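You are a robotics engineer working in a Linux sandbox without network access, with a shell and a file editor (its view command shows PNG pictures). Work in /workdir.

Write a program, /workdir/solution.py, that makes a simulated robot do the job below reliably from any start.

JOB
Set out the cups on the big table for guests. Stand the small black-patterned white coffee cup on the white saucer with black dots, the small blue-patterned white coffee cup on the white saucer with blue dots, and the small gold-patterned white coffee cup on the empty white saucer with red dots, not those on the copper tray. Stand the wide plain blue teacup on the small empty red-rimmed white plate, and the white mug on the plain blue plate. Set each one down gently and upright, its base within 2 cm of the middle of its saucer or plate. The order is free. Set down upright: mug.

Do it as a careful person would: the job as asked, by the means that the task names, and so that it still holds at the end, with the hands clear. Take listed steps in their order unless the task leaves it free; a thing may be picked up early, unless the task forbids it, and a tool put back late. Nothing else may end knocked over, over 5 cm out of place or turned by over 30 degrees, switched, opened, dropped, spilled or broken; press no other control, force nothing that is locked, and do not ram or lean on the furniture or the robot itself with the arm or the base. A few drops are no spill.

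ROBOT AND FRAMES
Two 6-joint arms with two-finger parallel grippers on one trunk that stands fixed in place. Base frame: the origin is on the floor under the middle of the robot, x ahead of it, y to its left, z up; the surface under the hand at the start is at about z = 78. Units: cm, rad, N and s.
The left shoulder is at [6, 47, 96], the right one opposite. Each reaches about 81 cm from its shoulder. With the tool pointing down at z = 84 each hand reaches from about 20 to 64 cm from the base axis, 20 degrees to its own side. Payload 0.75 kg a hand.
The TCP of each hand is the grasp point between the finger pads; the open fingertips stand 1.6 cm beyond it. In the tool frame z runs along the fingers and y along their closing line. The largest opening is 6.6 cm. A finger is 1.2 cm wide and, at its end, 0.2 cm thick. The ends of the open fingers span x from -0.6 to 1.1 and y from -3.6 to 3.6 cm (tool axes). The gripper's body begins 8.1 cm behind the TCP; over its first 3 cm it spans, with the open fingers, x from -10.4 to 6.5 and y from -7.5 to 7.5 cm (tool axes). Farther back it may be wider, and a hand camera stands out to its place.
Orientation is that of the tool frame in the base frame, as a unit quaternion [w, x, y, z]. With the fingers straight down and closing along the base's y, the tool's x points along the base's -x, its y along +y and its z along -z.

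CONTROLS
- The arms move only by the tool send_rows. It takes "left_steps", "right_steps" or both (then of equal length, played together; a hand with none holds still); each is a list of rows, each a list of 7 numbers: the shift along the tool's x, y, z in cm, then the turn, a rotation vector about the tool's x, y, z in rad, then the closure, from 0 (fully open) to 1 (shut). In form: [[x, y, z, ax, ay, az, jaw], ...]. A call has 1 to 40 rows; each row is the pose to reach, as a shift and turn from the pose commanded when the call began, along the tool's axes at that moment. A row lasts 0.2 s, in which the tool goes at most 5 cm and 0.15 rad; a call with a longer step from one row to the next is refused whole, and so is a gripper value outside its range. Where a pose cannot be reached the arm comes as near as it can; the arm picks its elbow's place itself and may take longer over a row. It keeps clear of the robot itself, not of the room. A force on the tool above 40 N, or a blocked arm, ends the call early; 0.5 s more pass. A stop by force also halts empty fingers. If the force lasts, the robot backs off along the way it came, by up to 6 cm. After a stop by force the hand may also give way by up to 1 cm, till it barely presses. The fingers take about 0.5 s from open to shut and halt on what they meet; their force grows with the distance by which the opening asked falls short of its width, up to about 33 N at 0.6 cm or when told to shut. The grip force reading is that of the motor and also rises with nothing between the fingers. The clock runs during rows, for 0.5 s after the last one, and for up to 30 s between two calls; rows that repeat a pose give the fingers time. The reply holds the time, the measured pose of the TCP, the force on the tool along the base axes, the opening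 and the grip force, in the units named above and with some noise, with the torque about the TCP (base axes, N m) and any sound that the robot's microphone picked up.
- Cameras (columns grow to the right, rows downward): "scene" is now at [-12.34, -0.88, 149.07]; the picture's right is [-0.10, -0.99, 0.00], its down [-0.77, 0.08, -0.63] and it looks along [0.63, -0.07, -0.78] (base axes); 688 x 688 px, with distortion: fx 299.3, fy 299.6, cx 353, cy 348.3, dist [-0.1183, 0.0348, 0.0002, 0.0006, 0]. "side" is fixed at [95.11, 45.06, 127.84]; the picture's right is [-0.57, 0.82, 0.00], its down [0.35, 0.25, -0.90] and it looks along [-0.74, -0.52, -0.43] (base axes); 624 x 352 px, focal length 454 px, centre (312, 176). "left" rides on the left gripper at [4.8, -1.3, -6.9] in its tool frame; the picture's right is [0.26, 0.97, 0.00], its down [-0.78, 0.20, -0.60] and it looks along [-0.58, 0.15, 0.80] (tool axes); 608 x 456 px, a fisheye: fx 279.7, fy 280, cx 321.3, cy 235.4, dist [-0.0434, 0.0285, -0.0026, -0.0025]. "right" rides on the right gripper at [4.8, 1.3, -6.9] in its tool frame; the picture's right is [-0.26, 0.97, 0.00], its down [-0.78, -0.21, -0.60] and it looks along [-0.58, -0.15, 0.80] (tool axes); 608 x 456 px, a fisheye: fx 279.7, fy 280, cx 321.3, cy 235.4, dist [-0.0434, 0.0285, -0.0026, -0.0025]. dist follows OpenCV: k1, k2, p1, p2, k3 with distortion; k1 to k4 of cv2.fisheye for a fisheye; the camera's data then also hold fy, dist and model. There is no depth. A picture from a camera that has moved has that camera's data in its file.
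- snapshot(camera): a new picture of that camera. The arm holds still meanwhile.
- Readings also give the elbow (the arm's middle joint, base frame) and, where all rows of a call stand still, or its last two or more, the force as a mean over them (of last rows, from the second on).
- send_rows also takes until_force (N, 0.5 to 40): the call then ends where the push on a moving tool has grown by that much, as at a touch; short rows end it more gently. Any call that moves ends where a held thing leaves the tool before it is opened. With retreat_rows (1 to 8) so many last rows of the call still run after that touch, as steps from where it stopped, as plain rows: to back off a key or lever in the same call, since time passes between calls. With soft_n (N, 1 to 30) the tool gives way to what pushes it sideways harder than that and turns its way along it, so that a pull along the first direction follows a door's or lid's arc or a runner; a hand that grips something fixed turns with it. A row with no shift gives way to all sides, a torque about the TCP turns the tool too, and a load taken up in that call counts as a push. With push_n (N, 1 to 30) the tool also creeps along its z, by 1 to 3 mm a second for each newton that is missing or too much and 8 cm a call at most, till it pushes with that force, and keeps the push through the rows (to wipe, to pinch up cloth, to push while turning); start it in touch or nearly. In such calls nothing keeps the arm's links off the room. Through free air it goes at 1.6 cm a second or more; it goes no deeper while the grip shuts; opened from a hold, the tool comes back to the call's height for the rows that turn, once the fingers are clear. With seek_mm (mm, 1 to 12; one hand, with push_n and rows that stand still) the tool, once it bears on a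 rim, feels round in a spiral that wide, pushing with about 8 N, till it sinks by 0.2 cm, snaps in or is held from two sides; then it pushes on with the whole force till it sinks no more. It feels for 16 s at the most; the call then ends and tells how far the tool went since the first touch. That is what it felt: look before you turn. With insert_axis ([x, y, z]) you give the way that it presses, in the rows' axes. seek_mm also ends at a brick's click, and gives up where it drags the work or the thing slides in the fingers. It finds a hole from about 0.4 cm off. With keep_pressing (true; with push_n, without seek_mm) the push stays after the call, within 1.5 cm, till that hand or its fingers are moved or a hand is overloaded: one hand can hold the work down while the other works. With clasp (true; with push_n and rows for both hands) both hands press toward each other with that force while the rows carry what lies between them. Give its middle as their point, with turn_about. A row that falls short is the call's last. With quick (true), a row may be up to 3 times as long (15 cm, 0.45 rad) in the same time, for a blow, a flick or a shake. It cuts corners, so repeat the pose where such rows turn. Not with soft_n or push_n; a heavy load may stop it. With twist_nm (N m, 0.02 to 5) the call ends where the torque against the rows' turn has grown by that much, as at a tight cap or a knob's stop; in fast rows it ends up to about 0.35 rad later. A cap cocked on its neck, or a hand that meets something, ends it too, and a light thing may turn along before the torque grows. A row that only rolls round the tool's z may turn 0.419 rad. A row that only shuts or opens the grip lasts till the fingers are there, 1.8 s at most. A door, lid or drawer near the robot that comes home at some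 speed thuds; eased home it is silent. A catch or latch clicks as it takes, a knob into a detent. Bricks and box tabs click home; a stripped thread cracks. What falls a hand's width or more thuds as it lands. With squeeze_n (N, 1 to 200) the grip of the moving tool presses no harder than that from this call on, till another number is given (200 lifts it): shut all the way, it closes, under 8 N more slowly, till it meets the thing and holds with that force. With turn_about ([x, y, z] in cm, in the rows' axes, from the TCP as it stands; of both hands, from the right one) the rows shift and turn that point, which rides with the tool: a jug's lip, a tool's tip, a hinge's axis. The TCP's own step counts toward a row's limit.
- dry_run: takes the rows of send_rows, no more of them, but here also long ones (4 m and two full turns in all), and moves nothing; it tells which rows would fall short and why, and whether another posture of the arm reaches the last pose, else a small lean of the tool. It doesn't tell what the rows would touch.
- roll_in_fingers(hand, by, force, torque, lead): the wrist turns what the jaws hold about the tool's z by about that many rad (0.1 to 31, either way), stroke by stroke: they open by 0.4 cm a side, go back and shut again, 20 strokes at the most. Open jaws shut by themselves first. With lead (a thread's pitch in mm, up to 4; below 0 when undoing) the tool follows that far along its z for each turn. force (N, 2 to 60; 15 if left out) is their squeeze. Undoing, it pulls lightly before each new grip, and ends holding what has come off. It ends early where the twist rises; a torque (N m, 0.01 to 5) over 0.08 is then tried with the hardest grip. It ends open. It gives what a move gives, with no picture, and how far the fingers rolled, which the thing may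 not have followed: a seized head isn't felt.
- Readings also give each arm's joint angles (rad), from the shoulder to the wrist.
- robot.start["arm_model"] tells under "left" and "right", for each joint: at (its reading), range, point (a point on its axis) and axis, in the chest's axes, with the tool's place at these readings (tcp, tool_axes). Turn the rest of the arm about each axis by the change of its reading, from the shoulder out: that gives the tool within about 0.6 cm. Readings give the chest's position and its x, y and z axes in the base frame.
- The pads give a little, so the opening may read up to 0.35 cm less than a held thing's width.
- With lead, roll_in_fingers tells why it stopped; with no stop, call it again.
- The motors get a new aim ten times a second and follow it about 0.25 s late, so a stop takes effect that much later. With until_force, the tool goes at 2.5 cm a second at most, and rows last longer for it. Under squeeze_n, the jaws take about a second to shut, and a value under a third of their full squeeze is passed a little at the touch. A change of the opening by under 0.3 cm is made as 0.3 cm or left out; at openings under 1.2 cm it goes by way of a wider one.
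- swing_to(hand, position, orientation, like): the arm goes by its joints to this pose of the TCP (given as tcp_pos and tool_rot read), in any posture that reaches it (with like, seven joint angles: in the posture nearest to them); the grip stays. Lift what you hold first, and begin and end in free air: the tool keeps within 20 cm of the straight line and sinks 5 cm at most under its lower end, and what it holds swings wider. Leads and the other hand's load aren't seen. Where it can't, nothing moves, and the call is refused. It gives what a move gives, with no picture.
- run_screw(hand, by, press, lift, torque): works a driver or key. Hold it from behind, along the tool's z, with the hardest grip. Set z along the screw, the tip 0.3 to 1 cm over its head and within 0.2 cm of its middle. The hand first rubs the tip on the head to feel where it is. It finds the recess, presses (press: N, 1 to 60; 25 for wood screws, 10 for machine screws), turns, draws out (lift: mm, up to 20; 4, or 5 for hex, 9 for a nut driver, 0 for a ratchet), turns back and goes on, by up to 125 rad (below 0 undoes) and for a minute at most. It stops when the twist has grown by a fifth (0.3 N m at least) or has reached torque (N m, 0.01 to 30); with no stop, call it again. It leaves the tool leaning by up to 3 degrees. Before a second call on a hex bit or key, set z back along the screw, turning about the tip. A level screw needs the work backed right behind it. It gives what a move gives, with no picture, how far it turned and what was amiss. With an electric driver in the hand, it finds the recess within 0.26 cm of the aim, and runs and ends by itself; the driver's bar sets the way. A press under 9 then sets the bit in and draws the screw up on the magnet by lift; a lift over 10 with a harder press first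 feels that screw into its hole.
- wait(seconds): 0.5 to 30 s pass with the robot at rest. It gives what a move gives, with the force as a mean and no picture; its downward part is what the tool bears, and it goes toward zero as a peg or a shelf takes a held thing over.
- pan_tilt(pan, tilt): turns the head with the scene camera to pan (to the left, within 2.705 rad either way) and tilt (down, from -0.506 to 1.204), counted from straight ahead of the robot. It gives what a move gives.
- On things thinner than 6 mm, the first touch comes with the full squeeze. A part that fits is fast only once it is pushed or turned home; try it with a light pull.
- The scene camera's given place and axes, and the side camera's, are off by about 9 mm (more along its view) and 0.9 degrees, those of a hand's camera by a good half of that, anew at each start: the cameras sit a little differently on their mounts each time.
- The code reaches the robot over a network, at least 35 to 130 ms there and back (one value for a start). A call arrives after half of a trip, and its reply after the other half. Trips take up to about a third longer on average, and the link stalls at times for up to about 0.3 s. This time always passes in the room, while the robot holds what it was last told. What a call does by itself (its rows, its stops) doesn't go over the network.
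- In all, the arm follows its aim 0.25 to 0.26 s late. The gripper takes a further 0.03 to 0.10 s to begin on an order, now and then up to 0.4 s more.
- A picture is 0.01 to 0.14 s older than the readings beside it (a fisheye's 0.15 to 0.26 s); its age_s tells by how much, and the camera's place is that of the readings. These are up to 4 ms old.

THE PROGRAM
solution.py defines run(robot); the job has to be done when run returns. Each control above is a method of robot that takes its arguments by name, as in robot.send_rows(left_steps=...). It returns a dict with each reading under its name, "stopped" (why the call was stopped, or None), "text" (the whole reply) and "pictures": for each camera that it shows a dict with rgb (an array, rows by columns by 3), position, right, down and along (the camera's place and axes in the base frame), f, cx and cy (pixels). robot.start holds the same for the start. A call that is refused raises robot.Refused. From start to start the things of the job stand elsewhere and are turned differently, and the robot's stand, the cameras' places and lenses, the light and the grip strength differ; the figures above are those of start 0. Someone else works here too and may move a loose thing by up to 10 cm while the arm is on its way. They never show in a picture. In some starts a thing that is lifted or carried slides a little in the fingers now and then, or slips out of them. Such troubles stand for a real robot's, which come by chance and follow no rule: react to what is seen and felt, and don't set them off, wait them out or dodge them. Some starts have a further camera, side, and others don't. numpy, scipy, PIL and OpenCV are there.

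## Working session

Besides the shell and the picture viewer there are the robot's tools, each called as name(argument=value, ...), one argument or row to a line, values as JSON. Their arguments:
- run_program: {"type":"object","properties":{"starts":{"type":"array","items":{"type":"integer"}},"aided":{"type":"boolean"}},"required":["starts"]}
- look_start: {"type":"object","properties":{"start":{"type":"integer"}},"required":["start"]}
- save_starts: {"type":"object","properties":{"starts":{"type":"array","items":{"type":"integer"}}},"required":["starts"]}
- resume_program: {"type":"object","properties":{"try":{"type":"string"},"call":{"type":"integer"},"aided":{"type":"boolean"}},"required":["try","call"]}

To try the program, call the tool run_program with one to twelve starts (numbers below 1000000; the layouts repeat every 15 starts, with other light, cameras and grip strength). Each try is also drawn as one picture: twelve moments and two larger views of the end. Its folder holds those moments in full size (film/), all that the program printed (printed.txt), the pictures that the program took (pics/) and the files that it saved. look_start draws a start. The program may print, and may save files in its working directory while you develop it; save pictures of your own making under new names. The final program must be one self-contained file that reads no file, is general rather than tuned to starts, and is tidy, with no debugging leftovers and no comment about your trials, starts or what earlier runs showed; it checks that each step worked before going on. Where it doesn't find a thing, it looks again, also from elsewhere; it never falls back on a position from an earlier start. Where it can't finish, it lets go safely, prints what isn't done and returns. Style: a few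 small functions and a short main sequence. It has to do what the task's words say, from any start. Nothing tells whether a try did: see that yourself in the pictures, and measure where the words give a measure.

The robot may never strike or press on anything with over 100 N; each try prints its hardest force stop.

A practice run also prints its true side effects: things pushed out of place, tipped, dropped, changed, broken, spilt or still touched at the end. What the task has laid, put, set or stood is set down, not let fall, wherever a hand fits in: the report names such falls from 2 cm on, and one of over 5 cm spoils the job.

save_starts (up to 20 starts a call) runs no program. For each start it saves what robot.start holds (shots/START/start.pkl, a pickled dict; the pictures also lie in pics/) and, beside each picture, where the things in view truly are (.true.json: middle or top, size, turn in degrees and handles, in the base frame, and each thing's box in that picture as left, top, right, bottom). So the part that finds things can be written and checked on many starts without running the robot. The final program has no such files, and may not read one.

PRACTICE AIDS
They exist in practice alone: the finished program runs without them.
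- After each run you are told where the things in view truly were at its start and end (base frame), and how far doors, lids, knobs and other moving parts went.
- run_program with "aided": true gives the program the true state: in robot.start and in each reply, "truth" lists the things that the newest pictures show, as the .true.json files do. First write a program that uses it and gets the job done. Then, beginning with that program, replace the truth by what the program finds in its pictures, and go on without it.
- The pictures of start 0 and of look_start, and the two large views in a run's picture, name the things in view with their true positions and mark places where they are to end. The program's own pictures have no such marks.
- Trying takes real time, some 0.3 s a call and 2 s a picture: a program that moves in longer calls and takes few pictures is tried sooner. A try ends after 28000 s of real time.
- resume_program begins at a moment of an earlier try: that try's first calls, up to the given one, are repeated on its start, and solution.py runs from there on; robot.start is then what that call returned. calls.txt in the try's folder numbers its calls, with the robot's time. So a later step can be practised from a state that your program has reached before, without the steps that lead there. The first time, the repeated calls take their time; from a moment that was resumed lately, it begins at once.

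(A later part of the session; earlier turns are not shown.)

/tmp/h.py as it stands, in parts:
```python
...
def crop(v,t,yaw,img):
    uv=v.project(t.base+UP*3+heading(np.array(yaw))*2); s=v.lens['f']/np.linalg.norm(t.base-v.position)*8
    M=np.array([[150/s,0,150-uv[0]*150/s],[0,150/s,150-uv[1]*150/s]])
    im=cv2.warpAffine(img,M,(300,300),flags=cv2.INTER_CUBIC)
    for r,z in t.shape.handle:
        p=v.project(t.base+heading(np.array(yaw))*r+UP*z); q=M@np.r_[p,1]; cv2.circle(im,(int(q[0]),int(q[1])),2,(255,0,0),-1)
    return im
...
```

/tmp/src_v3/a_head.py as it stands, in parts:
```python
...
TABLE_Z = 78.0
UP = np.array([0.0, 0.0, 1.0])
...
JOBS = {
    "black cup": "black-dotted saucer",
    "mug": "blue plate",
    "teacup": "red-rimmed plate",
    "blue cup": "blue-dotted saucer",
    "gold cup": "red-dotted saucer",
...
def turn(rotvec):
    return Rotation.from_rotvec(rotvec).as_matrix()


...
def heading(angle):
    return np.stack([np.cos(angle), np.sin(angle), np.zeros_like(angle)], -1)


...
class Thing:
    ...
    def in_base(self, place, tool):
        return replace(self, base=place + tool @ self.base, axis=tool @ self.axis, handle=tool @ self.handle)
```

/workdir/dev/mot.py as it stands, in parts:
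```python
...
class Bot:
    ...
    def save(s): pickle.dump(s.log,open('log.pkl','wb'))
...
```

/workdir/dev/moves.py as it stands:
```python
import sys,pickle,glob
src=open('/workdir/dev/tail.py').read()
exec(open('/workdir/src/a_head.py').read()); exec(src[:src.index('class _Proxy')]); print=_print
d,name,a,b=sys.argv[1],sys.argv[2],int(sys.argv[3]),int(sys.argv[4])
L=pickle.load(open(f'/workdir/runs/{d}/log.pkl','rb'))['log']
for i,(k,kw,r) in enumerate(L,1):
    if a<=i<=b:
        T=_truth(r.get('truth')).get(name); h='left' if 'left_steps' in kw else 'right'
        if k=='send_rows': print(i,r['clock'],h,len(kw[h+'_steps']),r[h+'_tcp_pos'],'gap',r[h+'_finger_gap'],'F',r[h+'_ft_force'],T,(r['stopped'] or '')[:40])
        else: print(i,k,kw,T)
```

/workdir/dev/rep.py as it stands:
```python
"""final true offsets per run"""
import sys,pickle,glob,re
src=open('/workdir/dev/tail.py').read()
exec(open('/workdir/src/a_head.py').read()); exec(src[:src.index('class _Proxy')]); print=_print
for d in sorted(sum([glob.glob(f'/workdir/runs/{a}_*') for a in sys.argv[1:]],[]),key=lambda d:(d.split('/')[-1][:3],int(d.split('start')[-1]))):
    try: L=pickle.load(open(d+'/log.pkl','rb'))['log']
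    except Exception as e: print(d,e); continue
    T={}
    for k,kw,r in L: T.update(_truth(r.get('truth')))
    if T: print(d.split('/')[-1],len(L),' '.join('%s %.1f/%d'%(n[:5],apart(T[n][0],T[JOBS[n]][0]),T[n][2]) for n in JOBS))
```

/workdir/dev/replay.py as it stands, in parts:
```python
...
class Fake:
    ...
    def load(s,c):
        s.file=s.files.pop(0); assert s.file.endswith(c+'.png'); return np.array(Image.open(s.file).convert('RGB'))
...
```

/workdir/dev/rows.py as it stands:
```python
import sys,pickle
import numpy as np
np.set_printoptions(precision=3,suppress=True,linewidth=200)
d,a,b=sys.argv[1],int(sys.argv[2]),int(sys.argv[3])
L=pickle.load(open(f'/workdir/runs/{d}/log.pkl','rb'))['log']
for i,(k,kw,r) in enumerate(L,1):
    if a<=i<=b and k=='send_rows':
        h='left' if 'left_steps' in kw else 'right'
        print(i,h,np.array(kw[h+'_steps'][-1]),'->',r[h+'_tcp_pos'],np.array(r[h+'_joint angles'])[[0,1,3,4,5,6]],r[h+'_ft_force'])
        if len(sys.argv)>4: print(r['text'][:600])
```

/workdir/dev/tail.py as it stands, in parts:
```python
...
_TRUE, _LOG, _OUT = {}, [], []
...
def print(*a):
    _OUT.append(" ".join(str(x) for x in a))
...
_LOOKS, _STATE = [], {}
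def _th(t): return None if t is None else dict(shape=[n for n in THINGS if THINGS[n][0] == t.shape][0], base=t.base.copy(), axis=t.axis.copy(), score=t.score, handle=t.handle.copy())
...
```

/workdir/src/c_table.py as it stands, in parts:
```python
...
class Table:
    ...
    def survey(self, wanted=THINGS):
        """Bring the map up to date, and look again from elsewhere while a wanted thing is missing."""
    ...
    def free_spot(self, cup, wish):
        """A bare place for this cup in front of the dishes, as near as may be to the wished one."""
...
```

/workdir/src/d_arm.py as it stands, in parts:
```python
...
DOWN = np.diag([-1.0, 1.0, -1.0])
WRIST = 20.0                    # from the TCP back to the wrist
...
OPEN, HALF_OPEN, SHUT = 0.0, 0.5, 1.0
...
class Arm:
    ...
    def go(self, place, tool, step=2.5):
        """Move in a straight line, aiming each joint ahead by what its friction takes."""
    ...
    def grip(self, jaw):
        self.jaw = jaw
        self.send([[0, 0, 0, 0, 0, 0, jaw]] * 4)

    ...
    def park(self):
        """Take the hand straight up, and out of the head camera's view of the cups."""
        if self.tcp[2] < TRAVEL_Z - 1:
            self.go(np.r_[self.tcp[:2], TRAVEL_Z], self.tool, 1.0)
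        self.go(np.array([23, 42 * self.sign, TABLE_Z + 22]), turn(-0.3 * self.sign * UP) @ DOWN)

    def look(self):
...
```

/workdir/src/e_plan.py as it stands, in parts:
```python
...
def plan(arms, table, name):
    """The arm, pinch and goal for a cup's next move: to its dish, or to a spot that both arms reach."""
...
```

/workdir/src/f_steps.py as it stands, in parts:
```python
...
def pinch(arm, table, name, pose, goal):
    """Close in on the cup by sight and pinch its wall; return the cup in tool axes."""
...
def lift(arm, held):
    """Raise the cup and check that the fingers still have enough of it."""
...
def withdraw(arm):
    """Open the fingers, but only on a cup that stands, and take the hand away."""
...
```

```bash
cd /workdir; python3 dev/rep.py 013; grep -n -A14 "PLAN gold" runs/013_start34/out.txt | cut -c1-200 | head -34; grep -A12 "PLAN black" runs/013_start35/out.txt | cut -c1-200 | head -16
```

```text
013_start30 160 black 0.7/0 mug 0.2/0 teacu 0.3/0 blue  0.6/0 gold  0.4/0
013_start31 165 black 0.2/0 mug 0.0/0 teacu 0.1/0 blue  0.6/0 gold  1.0/0
013_start32 132 black 0.6/0 mug 0.3/0 teacu 0.1/0 blue  0.3/0 gold  0.2/0
013_start33 131 black 0.2/0 mug 0.2/0 teacu 0.2/0 blue  0.2/0 gold  0.2/0
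013_start34 186 black 0.4/0 mug 0.2/0 teacu 0.2/0 blue  0.6/0 gold  26.4/71
013_start35 152 black 0.2/0 mug 0.1/0 teacu 0.1/0 blue  0.3/0 gold  0.6/0
013_start36 155 black 0.3/0 mug 0.4/0 teacu 0.4/0 blue  0.4/0 gold  0.4/0
013_start37 160 black 0.1/0 mug 0.4/0 teacu 0.3/0 blue  0.2/0 gold  0.3/0
013_start38 160 black 0.3/0 mug 0.2/0 teacu 0.2/0 blue  0.4/0 gold  0.7/0
013_start39 180 black 0.3/0 mug 0.3/0 teacu 0.1/0 blue  0.9/0 gold  0.5/0
013_start42 161 black 0.3/0 mug 0.3/0 teacu 0.2/0 blue  0.2/0 gold  0.6/0
013_start44 166 black 0.4/0 mug 0.2/0 teacu 0.2/0 blue  0.4/0 gold  0.5/0
91:PLAN gold cup [24.03 -7.08 78.  ] left yaw -120 lean 10 -> dish [42.34 16.46 78.  ]
92-   track #144 gold cup 0.63 shift [-0.05 -0.39  0.29] err [-0.29 -0.41  0.29] tilt 0/0
93-   handle err 3 (was 3)
94-   pinch cost 2.8 left yaw -120 lean 20
95-   track #147 gold cup 0.55 shift [0.09 0.2  0.04] err [-0.2  -0.21  0.33] tilt 0/0
96-   handle err 3 (was 3)
97-   load #152 0.55 gap 0.43 slide [ 0.11 -0.22 -0.02] turn 3 [23.7  -6.86 81.27] tilt 3 err [-0.2  -0.21  0.36] tilt 3/4
98-   way [21.68 -5.82 85.66] [21.68 -5.82 86.59] [28.84 10.89 86.54] [40.   15.6  86.48] [40.   15.6  86.48] yaw -76 lean 18
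99-   STOP call 154 stopped in row 5 (left hand): the held thing left the tool; the commanded pose is now the measured one
100-gold cup: stopped in row 5 (left hand): the held thing left the tool; the commanded pose is now the measured one
101-survey #159 missing - | scores [0.5  0.57 0.53 0.51 0.33 0.62 0.5  0.58 0.61 0.73] | set {'black cup': 0.3, 'mug': 0.8, 'teacup': 0.6, 'blue cup': 0.5}
102-   map err [0.34 0.59 0.29 0.65 1.35 0.91 1.2  0.58 1.01 0.71]
103-   pinch cost 0.9 left yaw -90 lean 10
104:PLAN gold cup [26.24 -4.21 78.  ] left yaw -90 lean 10 -> dish [42.33 16.46 78.  ]
105-   track #161 gold cup LOST 
106-gold cup: it is no longer where it was
107-survey #165 missing - | scores [0.5  0.57 0.53 0.52 0.33 0.62 0.5  0.58 0.61 0.72] | set {'black cup': 0.3, 'mug': 0.8, 'teacup': 0.6, 'blue cup': 0.5}
108-   map err [0.33 0.6  0.29 0.64 1.34 0.91 1.19 0.58 1.02 0.7 ]
109-   pinch cost 0.9 left yaw -90 lean 10
110:PLAN gold cup [26.24 -4.22 78.  ] left yaw -90 lean 10 -> dish [42.34 16.46 78.  ]
111-   track #167 gold cup LOST 
112-gold cup: it is no longer where it was
113-survey #170 missing - | scores [0.51 0.57 0.53 0.51 0.33 0.62 0.5  0.58 0.6  0.73] | set {'black cup': 0.5, 'mug': 0.8, 'teacup': 0.6, 'blue cup': 0.5}
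114-   map err [0.33 0.6  0.29 0.65 1.35 0.91 1.19 0.68 1.01 0.71]
115-   pinch cost 0.9 left yaw -90 lean 10
116:PLAN gold cup [26.24 -4.23 78.  ] left yaw -90 lean 10 -> dish [42.34 16.46 78.  ]
117-   track #172 gold cup LOST 
118-gold cup: it is no longer where it was
119-survey #175 missing - | scores [0.5  0.57 0.53 0.51 0.34 0.63 0.49 0.58 0.61 0.73] | set {'black cup': 0.3, 'mug': 0.8, 'teacup': 0.6, 'blue cup': 0.5}
120-   map err [0.37 0.59 0.29 0.63 1.34 0.91 1.19 0.58 1.02 0.72]
121-   pinch cost 0.9 left yaw -90 lean 10
122:PLAN gold cup [26.25 -4.21 78.  ] left yaw -90 lean 10 -> dish [42.33 16.45 78.  ]
123-   track #177 gold cup LOST 
124-gold cup: it is no longer where it was
PLAN black cup [32.    3.64 78.  ] left yaw -105 lean 10 -> dish [42.39  5.11 78.  ]
   track #14 black cup 0.61 shift [0.16 0.06 0.07] err [-0.06  0.41  0.07] tilt 0/0
   handle err 0 (was 0)
   pinch cost 1.4 left yaw -105 lean 10
   track #17 black cup 0.59 shift [ 0.1  -0.05 -0.01] err [0.04 0.36 0.06] tilt 0/0
   handle err 0 (was 0)
   load #22 0.59 gap 0.20 slide [ 0.4  -0.35  2.05] turn 1 [31.83  3.69 79.58] tilt 1 err [0.08 0.37 0.08] tilt 1/1
black cup: it slid to the fingertips
survey #33 missing - | scores [0.61 0.72 0.6  0.66 0.68 0.8  0.63 0.72 0.75 0.76] | set {}
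   map err [0.36 0.1  0.37 0.26 0.13 0.84 0.44 0.69 0.7  0.3 ]
   pinch cost 1.5 left yaw -120 lean 10
PLAN black cup [31.8   3.61 78.  ] left yaw -120 lean 10 -> dish [42.45  5.12 78.  ]
   track #35 black cup 0.61 shift [0.04 0.06 0.05] err [-0.07  0.42  0.05] tilt 0/0
   handle err 2 (was 2)
   pinch cost 1.5 left yaw -120 lean 10
   track #38 black cup 0.59 shift [ 0.05 -0.08  0.02] err [-0.01  0.34  0.07] tilt 0/0
```

View /workdir/runs/013_start34/film.png

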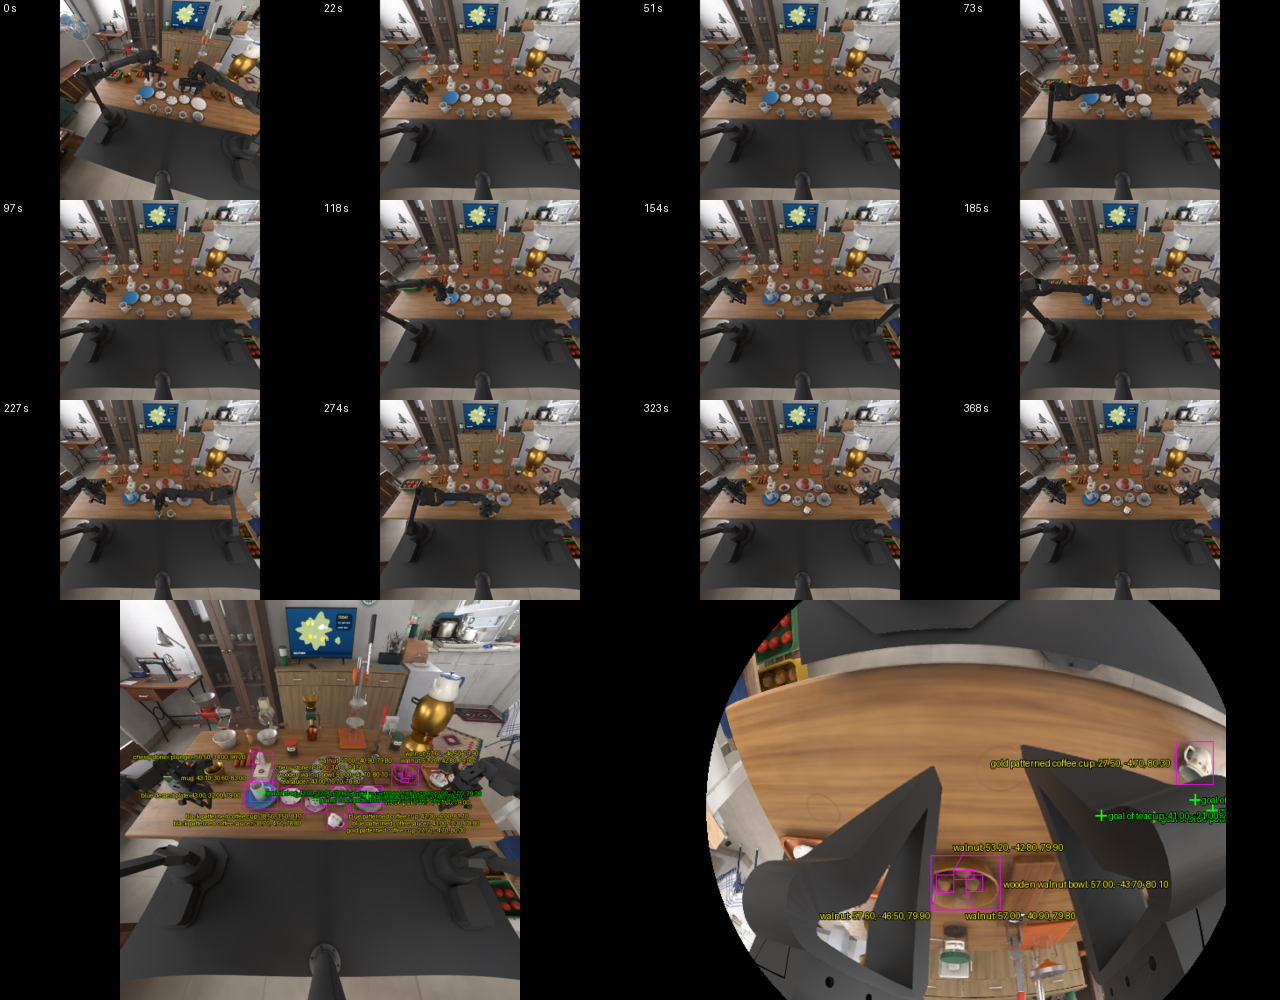

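```bash
cd /workdir && grep -l "left the tool\|slid to\|slipped" runs/*/out.txt runs/*/printed.txt 2>/dev/null; python3 dev/moves.py 013_start34 "gold cup" 148 158; python3 dev/rows.py 013_start34 154 154 t; ls runs/013_start34/ runs/013_start34/pics | tail -32 | tr '\n' ' '
```

```text
runs/009_start1/out.txt
runs/009_start5/out.txt
runs/010_start13/out.txt
runs/013_start34/out.txt
runs/013_start35/out.txt
runs/004_start0/printed.txt
runs/009_start1/printed.txt
runs/009_start5/printed.txt
runs/010_start13/printed.txt
runs/013_start34/printed.txt
runs/013_start35/printed.txt
148 273.7 left 6 [21.62, -6.12, 84.19] gap 3.28 F [1.1, -4.8, 5.3] (array([24.27, -7.05, 78.  ]), -95.0, 0) 
149 275.1 left 4 [21.64, -5.98, 82.62] gap 3.28 F [2.7, -4.9, 4.4] (array([24.27, -7.05, 78.  ]), -95.0, 0) 
150 276.7 left 4 [21.7, -6.02, 82.63] gap 0.47 F [-0.5, -1.2, 7.1] (array([24.16, -6.95, 78.  ]), -94.0, 0) 
151 278.5 left 6 [21.68, -5.82, 85.66] gap 0.43 F [-1.4, 2.2, -9.8] (array([24.04, -6.65, 80.9 ]), -93.0, 4) 
152 snapshot {'camera': 'left'} (array([24.04, -6.65, 80.9 ]), -93.0, 4)
153 281.4 left 2 [21.66, -5.74, 86.61] gap 0.43 F [-1.0, 2.0, -9.8] (array([24.04, -6.55, 81.8 ]), -93.0, 4) 
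154 283.5 left 12 [24.57, 1.02, 87.01] gap 0.0 F [-2.0, 5.0, -1.5] (array([27.5, -4.7, 77.7]), -121.0, 71) stopped in row 5 (left hand): the held t
155 285.1 left 4 [24.53, 1.01, 87.03] gap 3.3 F [-0.4, 0.3, 1.3] (array([27.5, -4.7, 77.7]), -121.0, 71) 
156 286.9 left 6 [24.62, 1.14, 91.43] gap 3.3 F [-0.8, 1.8, -9.8] (array([27.5, -4.7, 77.7]), -121.0, 71) 
157 291.5 left 20 [22.83, 41.88, 99.97] gap 3.3 F [4.6, -3.1, -5.3] (array([27.5, -4.7, 77.7]), -121.0, 71) 
158 pan_tilt {'pan': 0.0, 'tilt': 0.95} (array([27.5, -4.7, 77.7]), -121.0, 71)
154 left [17.225 -2.656 -5.838 -0.145  0.029 -0.362  1.   ] -> [24.57, 1.02, 87.01] [ 1.093  0.442  1.646  0.328  0.817 -1.065] [-2.0, 5.0, -1.5]
clock: 283.5
left_tcp_pos: [24.57, 1.02, 87.01]
left_tool_rot: [0.115, 0.817, 0.549, -0.133]
left_ft_force: [-2.0, 5.0, -1.5]
left_torque: [-0.25, -0.1, 0.1]
left_finger_gap: 0.0
left_finger_force: 23.7
left_joint angles: [1.093, 0.442, 0.0, 1.646, 0.328, 0.817, -1.065]
left_elbow: [14.39, 30.8, 120.6]
right_tcp_pos: [22.49, -42.16, 99.92]
right_tool_rot: [0.009, -0.116, 0.993, 0.018]
right_ft_force: [1.9, -0.3, 0.6]
right_torque: [0.06, 0.02, -0.05]
right_finger_gap: 3.33
right_finger_force: 0.1
right_joint angles: [0.244, -0.635, 0.0, 2.334, 0.037, 1.422, 0.007]
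right_elbow: [-6.62, -50.19, 
158_right.json 158_right.png 170_scene.json 170_scene.png 172_left.json 172_left.png 175_left.json 175_left.png 181_left.json 181_left.png 189_scene.json 189_scene.png 191_left.json 191_left.png 195_scene.json 195_scene.png 197_left.json 197_left.png 200_scene.json 200_scene.png 202_left.json 202_left.png 205_scene.json 205_scene.png 207_left.json 207_left.png 210_scene.json 210_scene.png 212_left.json 212_left.png 216_scene.json 216_scene.png 
```

```bash
cd /workdir && for r in 009_start1 009_start5 010_start13; do grep -B2 -A1 "left the tool\|slid to\|slipped" runs/$r/out.txt | cut -c1-190 | head -6; done; head -5 runs/004_start0/printed.txt | cut -c1-150; python3 - <<'E'
from PIL import Image
a=Image.open('/workdir/runs/013_start34/pics/189_scene.png').crop((250,300,470,465)).resize((608,456),Image.LANCZOS)
b=Image.open('/workdir/runs/013_start34/pics/191_left.png')
o=Image.new('RGB',(1216,456)); o.paste(a,(0,0)); o.paste(b,(608,0)); o.save('/tmp/v.png')
E
```

```text
   TRUTH moved blue plate (array([48.  , 22.  , 77.95]), -90.0, 0) -> (array([49.  , 22.  , 77.95]), -91.0, 0)
   TRUTH moved blue plate (array([49.  , 22.  , 77.95]), -91.0, 0) -> (array([50.4 , 22.2 , 77.95]), -91.0, 0)
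   STOP call 48 stopped in row 5 (left hand): the held thing left the tool; the commanded pose is now the measured one
mug: stopped in row 5 (left hand): the held thing left the tool; the commanded pose is now the measured one
survey #56 missing {'mug'} | scores [0.7  0.43 0.67 0.67 0.66 0.71 0.65 0.73 0.71] | set {'black cup': 0.8}
   load #44 0.62 gap 0.65 slide [-0.09 -0.12 -0.19] turn 1 [25.17 38.51 82.49] tilt 1 err [0.11 0.09 0.23] tilt 1/2
   way [22.13 38.3  88.78] [30.68 34.78 88.67] [39.22 31.27 88.57] yaw -90 lean 0
   STOP call 45 stopped in row 1 (left hand): the held thing left the tool; the commanded pose is now the measured one
mug: stopped in row 1 (left hand): the held thing left the tool; the commanded pose is now the measured one
survey #50 missing - | scores [0.59 0.72 0.54 0.65 0.68 0.85 0.72 0.64 0.77 0.76] | set {'black cup': 0.5}
   handle err 2 (was 2)
   load #124 0.56 gap 0.18 slide [ 0.82 -0.16  1.87] turn 3 [24.87 -5.39 80.04] tilt 3 err [-0.06  0.37  0.54] tilt 3/4
gold cup: it slid to the fingertips
survey #130 missing - | scores [0.56 0.66 0.56 0.55 0.65 0.56 0.4  0.54 0.53 0.7 ] | set {'black cup': 0.3, 'mug': 0.8, 'teacup': 1.1, 'blue cup': 0.3}
left aim [ 25  35 100] err [ 0.01 -0.13 -0.13] rot err [0.1 0.7 0.1] F [9.8, -8.3, 4.8] gap 6.59 0.0 None [] t 2.6
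right aim [ 25 -35 100] err [ 0.21  0.21 -0.08] rot err [ 0.2 -0.2  0.1] F [10.4, 8.0, 1.1] gap 6.59 0.2 None [] t 5.0
right aim [ 25.3 -21.3  96. ] err [-0.43 -0.5   0.34] rot err [ 0.1  0.  -0.1] F [-6.5, -10.3, -1.4] gap 3.3 0.1 None [] t 6.8
right aim [ 25.3 -21.3  87.6] err [0.44 0.45 0.38] rot err [ 0.5 -0.7 -0.1] F [1.5, 0.8, 7.0] gap 3.3 0.0 None [] t 8.1
right aim [ 25.3 -21.3  87.6] err [ 0.08  0.06 -0.02] rot err [ 0.  -0.1 -0.2] F [1.0, 1.6, 5.8] gap 3.3 0.1 None [] t 9.1
```

View /tmp/v.png

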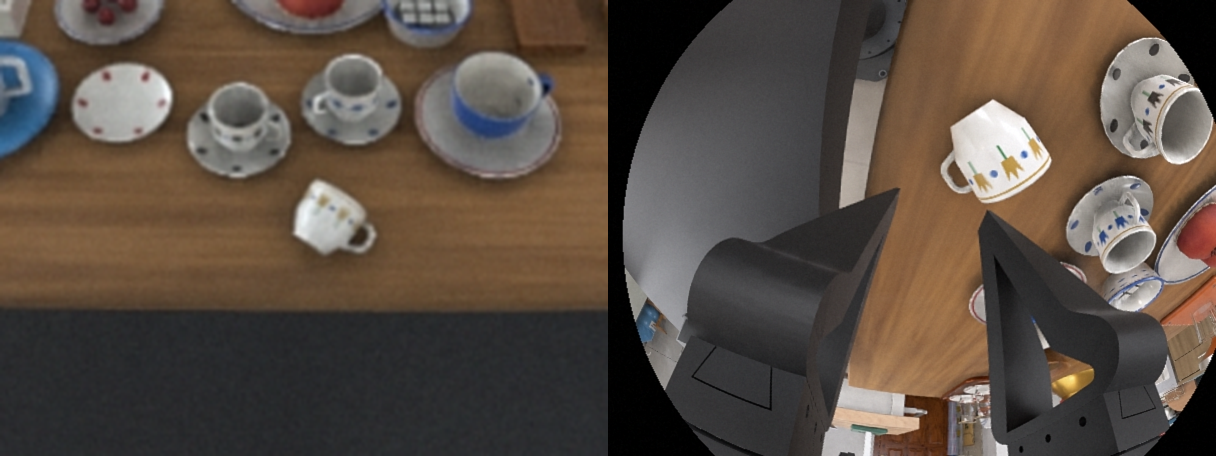

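```bash
cd /workdir && python3 - <<'E'
import pickle
L=pickle.load(open('/workdir/runs/013_start34/log.pkl','rb'))['log']
for t in L[160][2]['truth']:
    if 'gold' in t['name']: print(t)
L=pickle.load(open('/workdir/runs/009_start1/log.pkl','rb'))['log']
for t in L[-1][2]['truth']:
    if 'mug' in t['name']: print(t)
E
cat dev/show_looks.py; cat dev/ds.py | head -40; cat dev/rep.py
```

```text
{'name': 'gold patterned coffee cup', 'centre': [27.5, -4.7, 80.3], 'size': [7.4, 5.7, 5.2], 'yaw': -121.0, 'tilt': 71, 'foot_top_z': [76.0, 84.5]}
{'name': 'mug', 'centre': [40.8, 19.6, 81.4], 'size': [9.6, 6.4, 8.5], 'yaw': -85.0, 'tilt': 67, 'foot_top_z': [74.7, 88.1]}
import sys
exec(open('/workdir/dev/ds.py').read())
ims=[]
for spec in sys.argv[1:]:
    run,call=spec.split('#'); l=[l for l in looks(run) if l['call']==int(call)][0]
    v=view_of(l); im=np.array(Image.open(l['file']).convert('RGB'))
    if l.get('track') and l['track'][1]:
        t=thing(l['track'][1]); draw(v,im,outline(t,v.position)[0],(0,255,0))
        if t.shape.is_cup: draw(v,im,t.handle_line(),(255,0,255),2)
    if l.get('held'):
        t=to_base(l,thing(l['held'])); draw(v,im,outline(t,v.position)[0],(255,0,0))
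    cv2.putText(im,tag(l),(5,20),0,0.6,(255,255,0),2); ims.append(im)
while len(ims)%2: ims.append(ims[0]*0)
Image.fromarray(np.vstack([np.hstack(ims[i:i+2]) for i in range(0,len(ims),2)])).save('/tmp/v.png')
import pickle,glob,numpy as np
from PIL import Image
exec(open('/workdir/src/a_head.py').read()+open('/workdir/src/b_vision.py').read())
np.set_printoptions(precision=2,suppress=True,linewidth=200)
import os
def files(d,L):
    fs=sorted(f for f in glob.glob(d+'/pics/*.png') if not os.path.basename(f).startswith('000'))
    return dict(zip([i for i,(k,_,_) in enumerate(L,1) if k=='snapshot'],fs))
def looks(pat='*'):
    out=[]
    for d in sorted(glob.glob(f'/workdir/runs/{pat}')):
        if os.path.exists(d+'/looks.pkl'): out+=pickle.load(open(d+'/looks.pkl','rb'))
        elif os.path.exists(d+'/out.txt'):
            D=pickle.load(open(d+'/log.pkl','rb')); F=files(d,D['log'])
            out+=[dict(l,run=d,file=F[l['call']]) for l in D.get('looks',[])]
    return out
def view_of(l):
    v=View(dict(l['lens'],rgb=np.array(Image.open(l['file']).convert('RGB')))); v.position=l['position']; v.axes=l['axes']; return v
def thing(d): return Thing(THINGS[d['shape']][0],d['base'].copy(),d['axis'],d['handle'] if 'handle' in d else heading(ROUND[d['votes'].argmax()]),d['score'])
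def to_base(l,t): return replace(t,base=l['tcp']+l['tool']@t.base,axis=l['tool']@t.axis)
def draw(v,im,pts,col,r=1):
    for p in v.project(pts): cv2.circle(im,(int(p[0]*8),int(p[1]*8)),r*8,col,-1,shift=3)
def tag(l): return l['run'].split('/')[-1].replace('_start','s')+'#%d'%l['call']
"""final true offsets per run"""
import sys,pickle,glob,re
src=open('/workdir/dev/tail.py').read()
exec(open('/workdir/src/a_head.py').read()); exec(src[:src.index('class _Proxy')]); print=_print
for d in sorted(sum([glob.glob(f'/workdir/runs/{a}_*') for a in sys.argv[1:]],[]),key=lambda d:(d.split('/')[-1][:3],int(d.split('start')[-1]))):
    try: L=pickle.load(open(d+'/log.pkl','rb'))['log']
    except Exception as e: print(d,e); continue
    T={}
    for k,kw,r in L: T.update(_truth(r.get('truth')))
    if T: print(d.split('/')[-1],len(L),' '.join('%s %.1f/%d'%(n[:5],apart(T[n][0],T[JOBS[n]][0]),T[n][2]) for n in JOBS))
```

```bash
cd /workdir && cat > dev/tip.py <<'E'


# ======== development only: topple some cups first
def _tip(arms, table, name, rng, over_dish):
    table.survey()
    arm, pose, goal = plan(arms, table, name)
    try:
        held = lift(arm, pinch(arm, table, name, pose, goal))
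        target = goal.base + heading(rng.uniform(2, 4.3)) * rng.uniform(3.5, 7) if over_dish and goal.shape.well else table.free_spot(name, arm.tcp + rng.normal(0, 3, 3)).base
        arm.go(arm.tcp + 2.5 * UP, arm.tool)
        arm.go(np.r_[(arm.tcp + target - held.in_base(*arm.pose).base)[:2], arm.tcp[2]], arm.tool)
        for _ in range(30):
            tool = turn(heading(rng.uniform(0, 7)) * (0.2 if over_dish else rng.uniform(0.65, 0.85))) @ arm.tool
            if -tool[2, 2] > np.cos(0.8) and np.linalg.norm(arm.tcp - WRIST * tool[:, 2] - arm.shoulder) < 54: break
        arm.go(arm.tcp - (1.5 if over_dish else 0.5) * UP, tool)
        arm.grip(HALF_OPEN)
        table.things[name] = replace(table.things[name], base=np.r_[arm.tcp[:2], TABLE_Z])
        print("tipped", name, _TRUE[name])
    finally:
        withdraw(arm)
def _tip_some(arms, table):
    rng = np.random.default_rng(int(abs(arms[0].robot.start["left_ft_force"][0] * 10 + table.things["mug"].base[1] * 1000)))
    names = rng.choice(list(JOBS), _COUNT, replace=False, p=[.22, .2, .14, .22, .22])
    for k, name in enumerate(names):
        try: _tip(arms, table, str(name), rng, rng.random() < 0.3)
        except Trouble as t: print("tip failed", name, t)
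    return [str(n) for n in names]
E
cat > dev/tip_look.py <<'E'
_COUNT = 4
def serve_all(arms, table):
    names = _tip_some(arms, table)
    table.survey(JOBS.values())
    for name in names:
        place = table.things[name].base
        arm = arms[0] if place[1] > 0 else arms[1]
        _STATE.update(name=name, known={n: _th(t) for n, t in table.things.items()}, seen=set(table.seen))
        for yaw, back, h in ((0.7, 3, 18), (1.2, 0, 14), (0.2, 5, 22)):
            tool = turn(-yaw * arm.sign * UP) @ DOWN
            try:
                arm.go(np.r_[place[:2], TABLE_Z + h] - back * tool[:, 0], tool); arm.look(); _LOOKS[-1]["fallen"] = True
            except Trouble as t: print(t)
        arm.park()
E
cat src/a_head.py src/b_vision.py src/c_table.py src/d_arm.py src/e_plan.py src/f_steps.py dev/tail.py dev/tip.py dev/tip_look.py > solution.py
```

```text
(no output)
```

run_program(
  starts=[45,46,47,48,49,50],
  aided=true,
)

```text
start 45: the program ran to its end; ended at 314 s after 157 calls; force stops 0; side effects: guest cup tipped; own mug tipped; coffee cup tipped; coffee cup was dropped, not set down; picture: runs/014_start45/film.png
truly, at the start (base frame, cm): black patterned coffee cup middle [30.2, -1.2, 80.6], turned 18.0 degrees; black patterned coffee saucer middle [43.0, -0.3, 78.8], turned -90.0 degrees; blue patterned coffee cup middle [30.4, 10.2, 80.6], turned -127.0 degrees; blue patterned coffee saucer middle [43.0, -12.3, 78.8], turned -90.0 degrees; gold patterned coffee cup middle [28.7, -12.7, 80.6], turned -41.0 degrees; tea saucer middle [43.0, 11.7, 78.8], turned -90.0 degrees; teacup middle [25.3, -26.7, 81.1], turned -90.0 degrees; meze plate middle [41.0, -26.0, 79.0], turned -90.0 degrees; mug middle [27.6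, 23.4, 82.3], turned -90.0 degrees; blue dessert plate middle [43.0, 27.0, 79.0], turned -90.0 degrees; cherry stoner plunger middle [56.5, 29.0, 96.2], slid to -0.0 (shut 0.0, open 4.6); cherry middle [54.8, 15.1, 79.7], turned -36.0 degrees; cherry middle [57.1, 12.9, 79.7], turned 27.0 degrees; cherry middle [56.9, 17.1, 79.7], turned 52.0 degrees; cherry dish middle [57.0, 15.0, 79.0], turned -90.0 degrees; cherry middle [58.7, 15.0, 79.7], turned -13.0 degrees
truly, at the end (base frame, cm): black patterned coffee cup middle [33.5, -4.8, 81.5], turned 19.0 degrees; black patterned coffee saucer middle [43.0, -0.3, 78.8], turned -90.0 degrees; blue patterned coffee cup middle [33.5, 6.2, 80.2], turned -174.0 degrees; blue patterned coffee saucer middle [43.0, -12.3, 78.8], turned -90.0 degrees; gold patterned coffee cup middle [27.6, -7.7, 80.6], turned -59.0 degrees; tea saucer middle [43.0, 11.7, 78.8], turned -90.0 degrees; teacup middle [25.3, -26.7, 81.1], turned -90.0 degrees; meze plate middle [41.0, -26.0, 79.0], turned -90.0 degrees; mug middle [42.6, 22.5, 81.3], turned -94.0 degrees; blue dessert plate middle [43.0, 26.8, 79.0], turned -89.0 degrees; cherry stoner plunger middle [56.5, 29.0, 96.2], slid to -0.0 (shut 0.0, open 4.6); walnut middle [53.2, -47.8, 79.9], turned -97.0 degrees; brass mortar middle [56.0, 54.0, 82.3], turned -90.0 degrees; walnut middle [57.0, -45.9, 79.8], turned -179.0 degrees; wooden walnut bowl middle [57.0, -48.7, 80.1], turned -90.0 degrees; walnut middle [57.6, -51.5, 79.9], turned 1.0 degrees
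truly, parts that move: cherry stoner plunger slides from 0 (shut) to 46 (open) mm: -0 at the start, -0 to -0 on the way, -0 at the end
tipped black cup (array([33.6, -4.8, 78.9]), 19.0, 72)
tipped gold cup (array([27.18, -6.86, 78.1 ]), -60.0, 1)
tipped blue cup (array([33.5,  6.2, 77.6]), -174.0, 87)
tipped mug (array([42.6 , 22.6 , 77.15]), -94.0, 88)
Not done: the black cup on the black-dotted saucer.
Not done: the mug on the blue plate.
Not done: the teacup on the red-rimmed plate.
Not done: the blue cup on the blue-dotted saucer.
Not done: the gold cup on the red-dotted saucer.

start 46: the program ran to its end; ended at 346 s after 175 calls; force stops 0; side effects: own mug tipped; guest cup broken; teacup is still touched; guest cup was dropped, not set down; picture: runs/014_start46/film.png
truly, at the start (base frame, cm): black patterned coffee cup middle [28.2, -4.1, 80.6], turned -160.0 degrees; black patterned coffee saucer middle [42.5, -5.3, 78.8], turned 87.0 degrees; blue patterned coffee cup middle [32.8, 5.6, 80.6], turned -106.0 degrees; blue patterned coffee saucer middle [48.0, -17.3, 78.8], turned -90.0 degrees; gold patterned coffee cup middle [30.0, -22.3, 80.6], turned 106.0 degrees; tea saucer middle [48.0, 6.7, 78.8], turned -90.0 degrees; teacup middle [30.8, -38.6, 81.1], turned -90.0 degrees; meze plate middle [46.0, -31.0, 79.0], turned -90.0 degrees; mug middle [32.5, 19.7, 82.3], turned -90.0 degrees; blue dessert plate middle [48.0, 22.0, 79.0], turned -90.0 degrees; cherry stoner plunger middle [61.5, 24.0, 96.2], slid to -0.0 (shut 0.0, open 4.6); cherry middle [59.8, 10.1, 79.7], turned -36.0 degrees; cherry middle [61.9, 12.1, 79.7], turned 52.0 degrees; cherry middle [62.1, 7.9, 79.7], turned 27.0 degrees; cherry dish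 middle [62.0, 10.0, 79.0], turned -90.0 degrees; cherry middle [63.7, 10.0, 79.7], turned -13.0 degrees
truly, at the end (base frame, cm): black patterned coffee cup middle [770.1, -1947.6, -6001.1], turned 156.0 degrees; black patterned coffee saucer middle [42.5, -5.3, 78.8], turned 87.0 degrees; blue patterned coffee cup middle [32.9, 5.3, 80.6], turned -109.0 degrees; blue patterned coffee saucer middle [48.0, -17.3, 78.8], turned -90.0 degrees; gold patterned coffee cup middle [30.0, -22.3, 80.6], turned 106.0 degrees; tea saucer middle [48.0, 6.7, 78.8], turned -90.0 degrees; teacup middle [21.8, -36.3, 78.7], turned -65.0 degrees; meze plate middle [46.0, -31.0, 79.0], turned -90.0 degrees; mug middle [39.2, 23.0, 83.2], turned -101.0 degrees; blue dessert plate middle [48.4, 22.0, 79.0], turned -89.0 degrees; walnut middle [58.2, -52.8, 79.9], turned -97.0 degrees; brass mortar middle [61.0, 49.0, 82.3], turned -90.0 degrees; cherry stoner plunger middle [61.5, 24.0, 96.2], slid to -0.0 (shut 0.0, open 4.6)
truly, parts that move: cherry stoner plunger slides from 0 (shut) to 46 (open) mm: -0 at the start, -0 to -0 on the way, -0 at the end
tipped black cup (array([  770.1, -1947.6, -6003.7]), 156.0, 100)
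tipped teacup (array([ 21.25, -35.12,  75.6 ]), -65.0, 7)
tipped mug (array([39.2 , 23.  , 78.95]), -101.0, 65)
tip failed blue cup a place is out of reach
a place is out of reach
Not done: the black cup on the black-dotted saucer.
Not done: the mug on the blue plate.
Not done: the teacup on the red-rimmed plate.
Not done: the blue cup on the blue-dotted saucer.
Not done: the gold cup on the red-dotted saucer.

start 47: the program ran to its end; ended at 249 s after 130 calls; force stops 0; side effects: none; picture: runs/014_start47/film.png
truly, at the start (base frame, cm): black patterned coffee cup middle [29.0, -1.1, 80.6], turned -90.0 degrees; black patterned coffee saucer middle [41.3, -0.5, 78.8], turned -176.0 degrees; blue patterned coffee cup middle [23.7, 8.4, 80.6], turned -118.0 degrees; blue patterned coffee saucer middle [43.0, -12.3, 78.8], turned -90.0 degrees; gold patterned coffee cup middle [24.9, -11.0, 80.6], turned -96.0 degrees; tea saucer middle [43.0, 11.7, 78.8], turned -90.0 degrees; teacup middle [25.9, -32.2, 81.1], turned -90.0 degrees; meze plate middle [40.3, -30.1, 79.0], turned 91.0 degrees; mug middle [29.2, 22.5, 82.3], turned -90.0 degrees; blue dessert plate middle [43.0, 27.0, 79.0], turned -90.0 degrees; cherry stoner plunger middle [56.5, 29.0, 96.2], slid to -0.0 (shut 0.0, open 4.6); cherry middle [54.8, 15.1, 79.7], turned -36.0 degrees; cherry middle [56.9, 17.1, 79.7], turned 52.0 degrees; cherry middle [57.1, 12.9, 79.7], turned 27.0 degrees; cherry dish middle [57.0, 15.0, 79.0], turned -90.0 degrees; sugar cube middle [55.0, -19.1, 79.1], turned -91.0 degrees
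truly, at the end (base frame, cm): black patterned coffee cup middle [20.6, 2.2, 80.6], turned -74.0 degrees; black patterned coffee saucer middle [41.3, -0.5, 78.8], turned -176.0 degrees; blue patterned coffee cup middle [24.1, 11.1, 80.6], turned -133.0 degrees; blue patterned coffee saucer middle [43.0, -12.3, 78.8], turned -90.0 degrees; gold patterned coffee cup middle [25.6, -13.8, 80.6], turned -95.0 degrees; tea saucer middle [43.0, 11.7, 78.8], turned -90.0 degrees; teacup middle [39.0, -31.3, 81.8], turned -88.0 degrees; meze plate middle [40.3, -30.1, 79.0], turned 92.0 degrees; mug middle [29.2, 22.5, 82.3], turned -90.0 degrees; blue dessert plate middle [43.0, 27.0, 79.0], turned -90.0 degrees; cherry stoner plunger middle [56.5, 29.0, 96.2], slid to -0.0 (shut 0.0, open 4.6); walnut middle [53.2, -47.8, 79.9], turned -97.0 degrees; walnut middle [57.0, -45.9, 79.8], turned -179.0 degrees; brass mortar middle [56.0, 54.0, 82.3], turned -90.0 degrees; wooden walnut bowl middle [57.0, -48.7, 80.1], turned -90.0 degrees; walnut middle [57.6, -51.5, 79.9], turned 1.0 degrees
truly, parts that move: cherry stoner plunger slides from 0 (shut) to 46 (open) mm: -0 at the start, -0 to -0 on the way, -0 at the end
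tipped blue cup (array([24.39, 11.81, 78.2 ]), -134.0, 8)
tip failed gold cup a place is out of reach
tipped teacup (array([ 38.95, -30.  ,  78.7 ]), -88.0, 0)
tipped black cup (array([20.37,  3.02, 78.  ]), -74.0, 0)
Not done: the black cup on the black-dotted saucer.
Not done: the mug on the blue plate.
Not done: the teacup on the red-rimmed plate.
Not done: the blue cup on the blue-dotted saucer.
Not done: the gold cup on the red-dotted saucer.

start 48: the program ran to its end; ended at 222 s after 115 calls; force stops 0; side effects: coffee cup tipped; picture: runs/014_start48/film.png
truly, at the start (base frame, cm): black patterned coffee cup middle [29.0, -3.2, 80.6], turned 1.0 degrees; black patterned coffee saucer middle [43.0, -0.3, 78.8], turned -90.0 degrees; blue patterned coffee cup middle [26.6, 9.2, 80.6], turned -80.0 degrees; blue patterned coffee saucer middle [43.0, -12.3, 78.8], turned -90.0 degrees; gold patterned coffee cup middle [24.4, -12.1, 80.6], turned -41.0 degrees; tea saucer middle [43.0, 11.7, 78.8], turned -90.0 degrees; teacup middle [27.0, -38.1, 81.1], turned -90.0 degrees; meze plate middle [41.5, -31.0, 79.0], turned 2.0 degrees; mug middle [28.7, 34.6, 82.3], turned -90.0 degrees; blue dessert plate middle [43.0, 27.0, 79.0], turned -90.0 degrees; cherry stoner plunger middle [56.5, 29.0, 96.2], slid to -0.0 (shut 0.0, open 4.6); cherry middle [54.8, 15.1, 79.7], turned -36.0 degrees; cherry middle [56.9, 17.1, 79.7], turned 52.0 degrees; cherry middle [57.1, 12.9, 79.7], turned 27.0 degrees; cherry dish middle [57.0, 15.0, 79.0], turned -90.0 degrees; cherry middle [58.7, 15.0, 79.7], turned -13.0 degrees
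truly, at the end (base frame, cm): black patterned coffee cup middle [25.8, 0.0, 80.6], turned -7.0 degrees; black patterned coffee saucer middle [43.0, -0.3, 78.8], turned -90.0 degrees; blue patterned coffee cup middle [43.4, -14.1, 80.8], turned -99.0 degrees; blue patterned coffee saucer middle [43.0, -12.2, 78.8], turned -90.0 degrees; gold patterned coffee cup middle [24.4, -12.1, 80.6], turned -41.0 degrees; tea saucer middle [43.0, 11.7, 78.8], turned -90.0 degrees; teacup middle [30.8, -29.5, 81.1], turned -87.0 degrees; meze plate middle [41.5, -31.0, 79.0], turned 2.0 degrees; mug middle [27.9, 39.3, 82.3], turned -112.0 degrees; blue dessert plate middle [43.0, 27.0, 79.0], turned -90.0 degrees; cherry stoner plunger middle [56.5, 29.0, 96.2], slid to -0.0 (shut 0.0, open 4.6); walnut middle [53.2, -47.8, 79.9], turned -97.0 degrees; brass mortar middle [56.0, 54.0, 82.3], turned -90.0 degrees; walnut middle [57.0, -45.9, 79.8], turned -179.0 degrees; wooden walnut bowl middle [57.0, -48.7, 80.1], turned -90.0 degrees; walnut middle [57.6, -51.5, 79.9], turned 1.0 degrees
truly, parts that move: cherry stoner plunger slides from 0 (shut) to 46 (open) mm: -0 at the start, -0 to -0 on the way, -0 at the end
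tipped black cup (array([24.96,  0.1 , 78.  ]), -7.0, 0)
tipped blue cup (array([ 43.4, -14.1,  78.2]), -99.0, 71)
tip failed teacup it is no longer where it was
tipped mug (array([27.8 , 39.94, 78.25]), -116.0, 9)
Not done: the black cup on the black-dotted saucer.
Not done: the mug on the blue plate.
Not done: the teacup on the red-rimmed plate.
Not done: the blue cup on the blue-dotted saucer.
Not done: the gold cup on the red-dotted saucer.

start 49: the program ran to its end; ended at 232 s after 118 calls; force stops 0; side effects: own mug tipped; coffee cup tipped; teacup tipped; picture: runs/014_start49/film.png
truly, at the start (base frame, cm): black patterned coffee cup middle [24.9, 5.9, 80.6], turned 172.0 degrees; black patterned coffee saucer middle [38.7, 4.6, 78.8], turned 179.0 degrees; blue patterned coffee cup middle [24.2, 18.5, 80.6], turned -165.0 degrees; blue patterned coffee saucer middle [43.0, -7.3, 78.8], turned -90.0 degrees; gold patterned coffee cup middle [24.2, -7.9, 80.6], turned -95.0 degrees; tea saucer middle [43.0, 16.7, 78.8], turned -90.0 degrees; teacup middle [24.9, -20.1, 81.1], turned -90.0 degrees; meze plate middle [41.0, -21.0, 79.0], turned -90.0 degrees; mug middle [29.7, 32.3, 82.3], turned -90.0 degrees; blue dessert plate middle [43.0, 32.0, 79.0], turned -90.0 degrees; sugar cube middle [55.0, -14.1, 79.1], turned -91.0 degrees; pomegranate half middle [58.9, -3.0, 81.1], turned -90.0 degrees; sugar cube middle [55.0, -16.0, 79.1], turned -92.0 degrees; sugar bowl middle [56.0, -16.2, 79.8], turned -90.0 degrees; sugar cube middle [57.0, -14.1, 79.1], turned -93.0 degrees; sugar cube middle [55.0, -17.9, 79.1], turned -90.0 degrees
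truly, at the end (base frame, cm): black patterned coffee cup middle [24.9, 5.9, 80.6], turned 172.0 degrees; black patterned coffee saucer middle [38.7, 4.6, 78.8], turned 179.0 degrees; blue patterned coffee cup middle [29.6, 12.6, 80.6], turned -165.0 degrees; blue patterned coffee saucer middle [43.0, -7.3, 78.8], turned -90.0 degrees; gold patterned coffee cup middle [28.7, -7.3, 80.2], turned -136.0 degrees; tea saucer middle [43.0, 16.7, 78.8], turned -90.0 degrees; teacup middle [30.0, -21.7, 81.1], turned -149.0 degrees; meze plate middle [41.1, -21.0, 79.0], turned -89.0 degrees; mug middle [33.3, 26.7, 81.1], turned -119.0 degrees; blue dessert plate middle [43.2, 32.1, 79.0], turned -89.0 degrees; cherry stoner plunger middle [56.5, 34.0, 96.2], slid to -0.0 (shut 0.0, open 4.6); walnut middle [53.2, -42.8, 79.9], turned -97.0 degrees; walnut middle [57.0, -40.9, 79.8], turned -179.0 degrees; wooden walnut bowl middle [57.0, -43.7, 80.1], turned -90.0 degrees; walnut middle [57.6, -46.5, 79.9], turned 1.0 degrees; cherry stoner middle [58.0, 34.0, 84.5], turned -90.0 degrees
truly, parts that move: cherry stoner plunger slides from 0 (shut) to 46 (open) mm: -0 at the start, -0 to -0 on the way, -0 at the end
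tip failed blue cup it is no longer where it was
tipped gold cup (array([28.7, -7.3, 77.6]), -136.0, 87)
tipped teacup (array([ 30. , -21.7,  78. ]), -150.0, 42)
tipped mug (array([33.3 , 26.7 , 76.85]), -119.0, 73)
Not done: the black cup on the black-dotted saucer.
Not done: the mug on the blue plate.
Not done: the teacup on the red-rimmed plate.
Not done: the blue cup on the blue-dotted saucer.
Not done: the gold cup on the red-dotted saucer.

start 50: the program ran to its end; ended at 280 s after 147 calls; force stops 0; side effects: guest cup tipped; coffee cup tipped; coffee cup is still touched; picture: runs/014_start50/film.png
truly, at the start (base frame, cm): black patterned coffee cup middle [31.9, 2.5, 80.6], turned -112.0 degrees; black patterned coffee saucer middle [43.0, 4.7, 78.8], turned -90.0 degrees; blue patterned coffee cup middle [25.6, 13.2, 80.6], turned 75.0 degrees; blue patterned coffee saucer middle [43.0, -7.3, 78.8], turned -90.0 degrees; gold patterned coffee cup middle [26.2, -12.4, 80.6], turned 142.0 degrees; tea saucer middle [41.5, 16.8, 78.8], turned 176.0 degrees; teacup middle [24.6, -28.9, 81.1], turned -90.0 degrees; meze plate middle [41.0, -21.0, 79.0], turned -90.0 degrees; mug middle [25.0, 36.9, 82.3], turned -90.0 degrees; blue dessert plate middle [43.0, 32.0, 79.0], turned -90.0 degrees; cherry stoner plunger middle [56.5, 34.0, 96.2], slid to -0.0 (shut 0.0, open 4.6); sugar cube middle [55.0, -14.1, 79.1], turned -91.0 degrees; sugar cube middle [55.0, -16.0, 79.1], turned -92.0 degrees; sugar cube middle [55.0, -17.9, 79.1], turned -90.0 degrees; sugar bowl middle [56.0, -16.2, 79.8], turned -90.0 degrees; sugar cube middle [57.0, -14.1, 79.1], turned -93.0 degrees
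truly, at the end (base frame, cm): black patterned coffee cup middle [33.6, 1.3, 81.1], turned -63.0 degrees; black patterned coffee saucer middle [43.4, 5.2, 78.8], turned -90.0 degrees; blue patterned coffee cup middle [21.5, 18.8, 80.2], turned 17.0 degrees; blue patterned coffee saucer middle [43.0, -7.3, 78.8], turned -90.0 degrees; gold patterned coffee cup middle [25.3, -16.3, 80.6], turned 125.0 degrees; tea saucer middle [41.5, 16.8, 78.8], turned 176.0 degrees; teacup middle [24.6, -28.9, 81.1], turned -90.0 degrees; meze plate middle [41.0, -21.0, 79.0], turned -90.0 degrees; mug middle [22.3, 34.1, 82.3], turned -94.0 degrees; blue dessert plate middle [43.0, 32.0, 79.0], turned -90.0 degrees; cherry stoner plunger middle [56.5, 34.0, 96.2], slid to -0.0 (shut 0.0, open 4.6); walnut middle [53.2, -42.8, 79.9], turned -97.0 degrees; walnut middle [57.0, -40.9, 79.8], turned -179.0 degrees; wooden walnut bowl middle [57.0, -43.7, 80.1], turned -90.0 degrees; walnut middle [57.6, -46.5, 79.9], turned 1.0 degrees; cherry stoner middle [58.0, 34.0, 84.5], turned -90.0 degrees
truly, parts that move: cherry stoner plunger slides from 0 (shut) to 46 (open) mm: -0 at the start, -0 to -0 on the way, -0 at the end
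tipped black cup (array([33.6,  1.3, 78.5]), -63.0, 87)
tipped mug (array([22.41, 35.7 , 78.05]), -94.0, 0)
tipped blue cup (array([21.5, 18.8, 77.6]), 19.0, 65)
tipped gold cup (array([ 25.8 , -16.99,  78.  ]), 126.0, 1)
Not done: the black cup on the black-dotted saucer.
Not done: the mug on the blue plate.
Not done: the teacup on the red-rimmed plate.
Not done: the blue cup on the blue-dotted saucer.
Not done: the gold cup on the red-dotted saucer.
```

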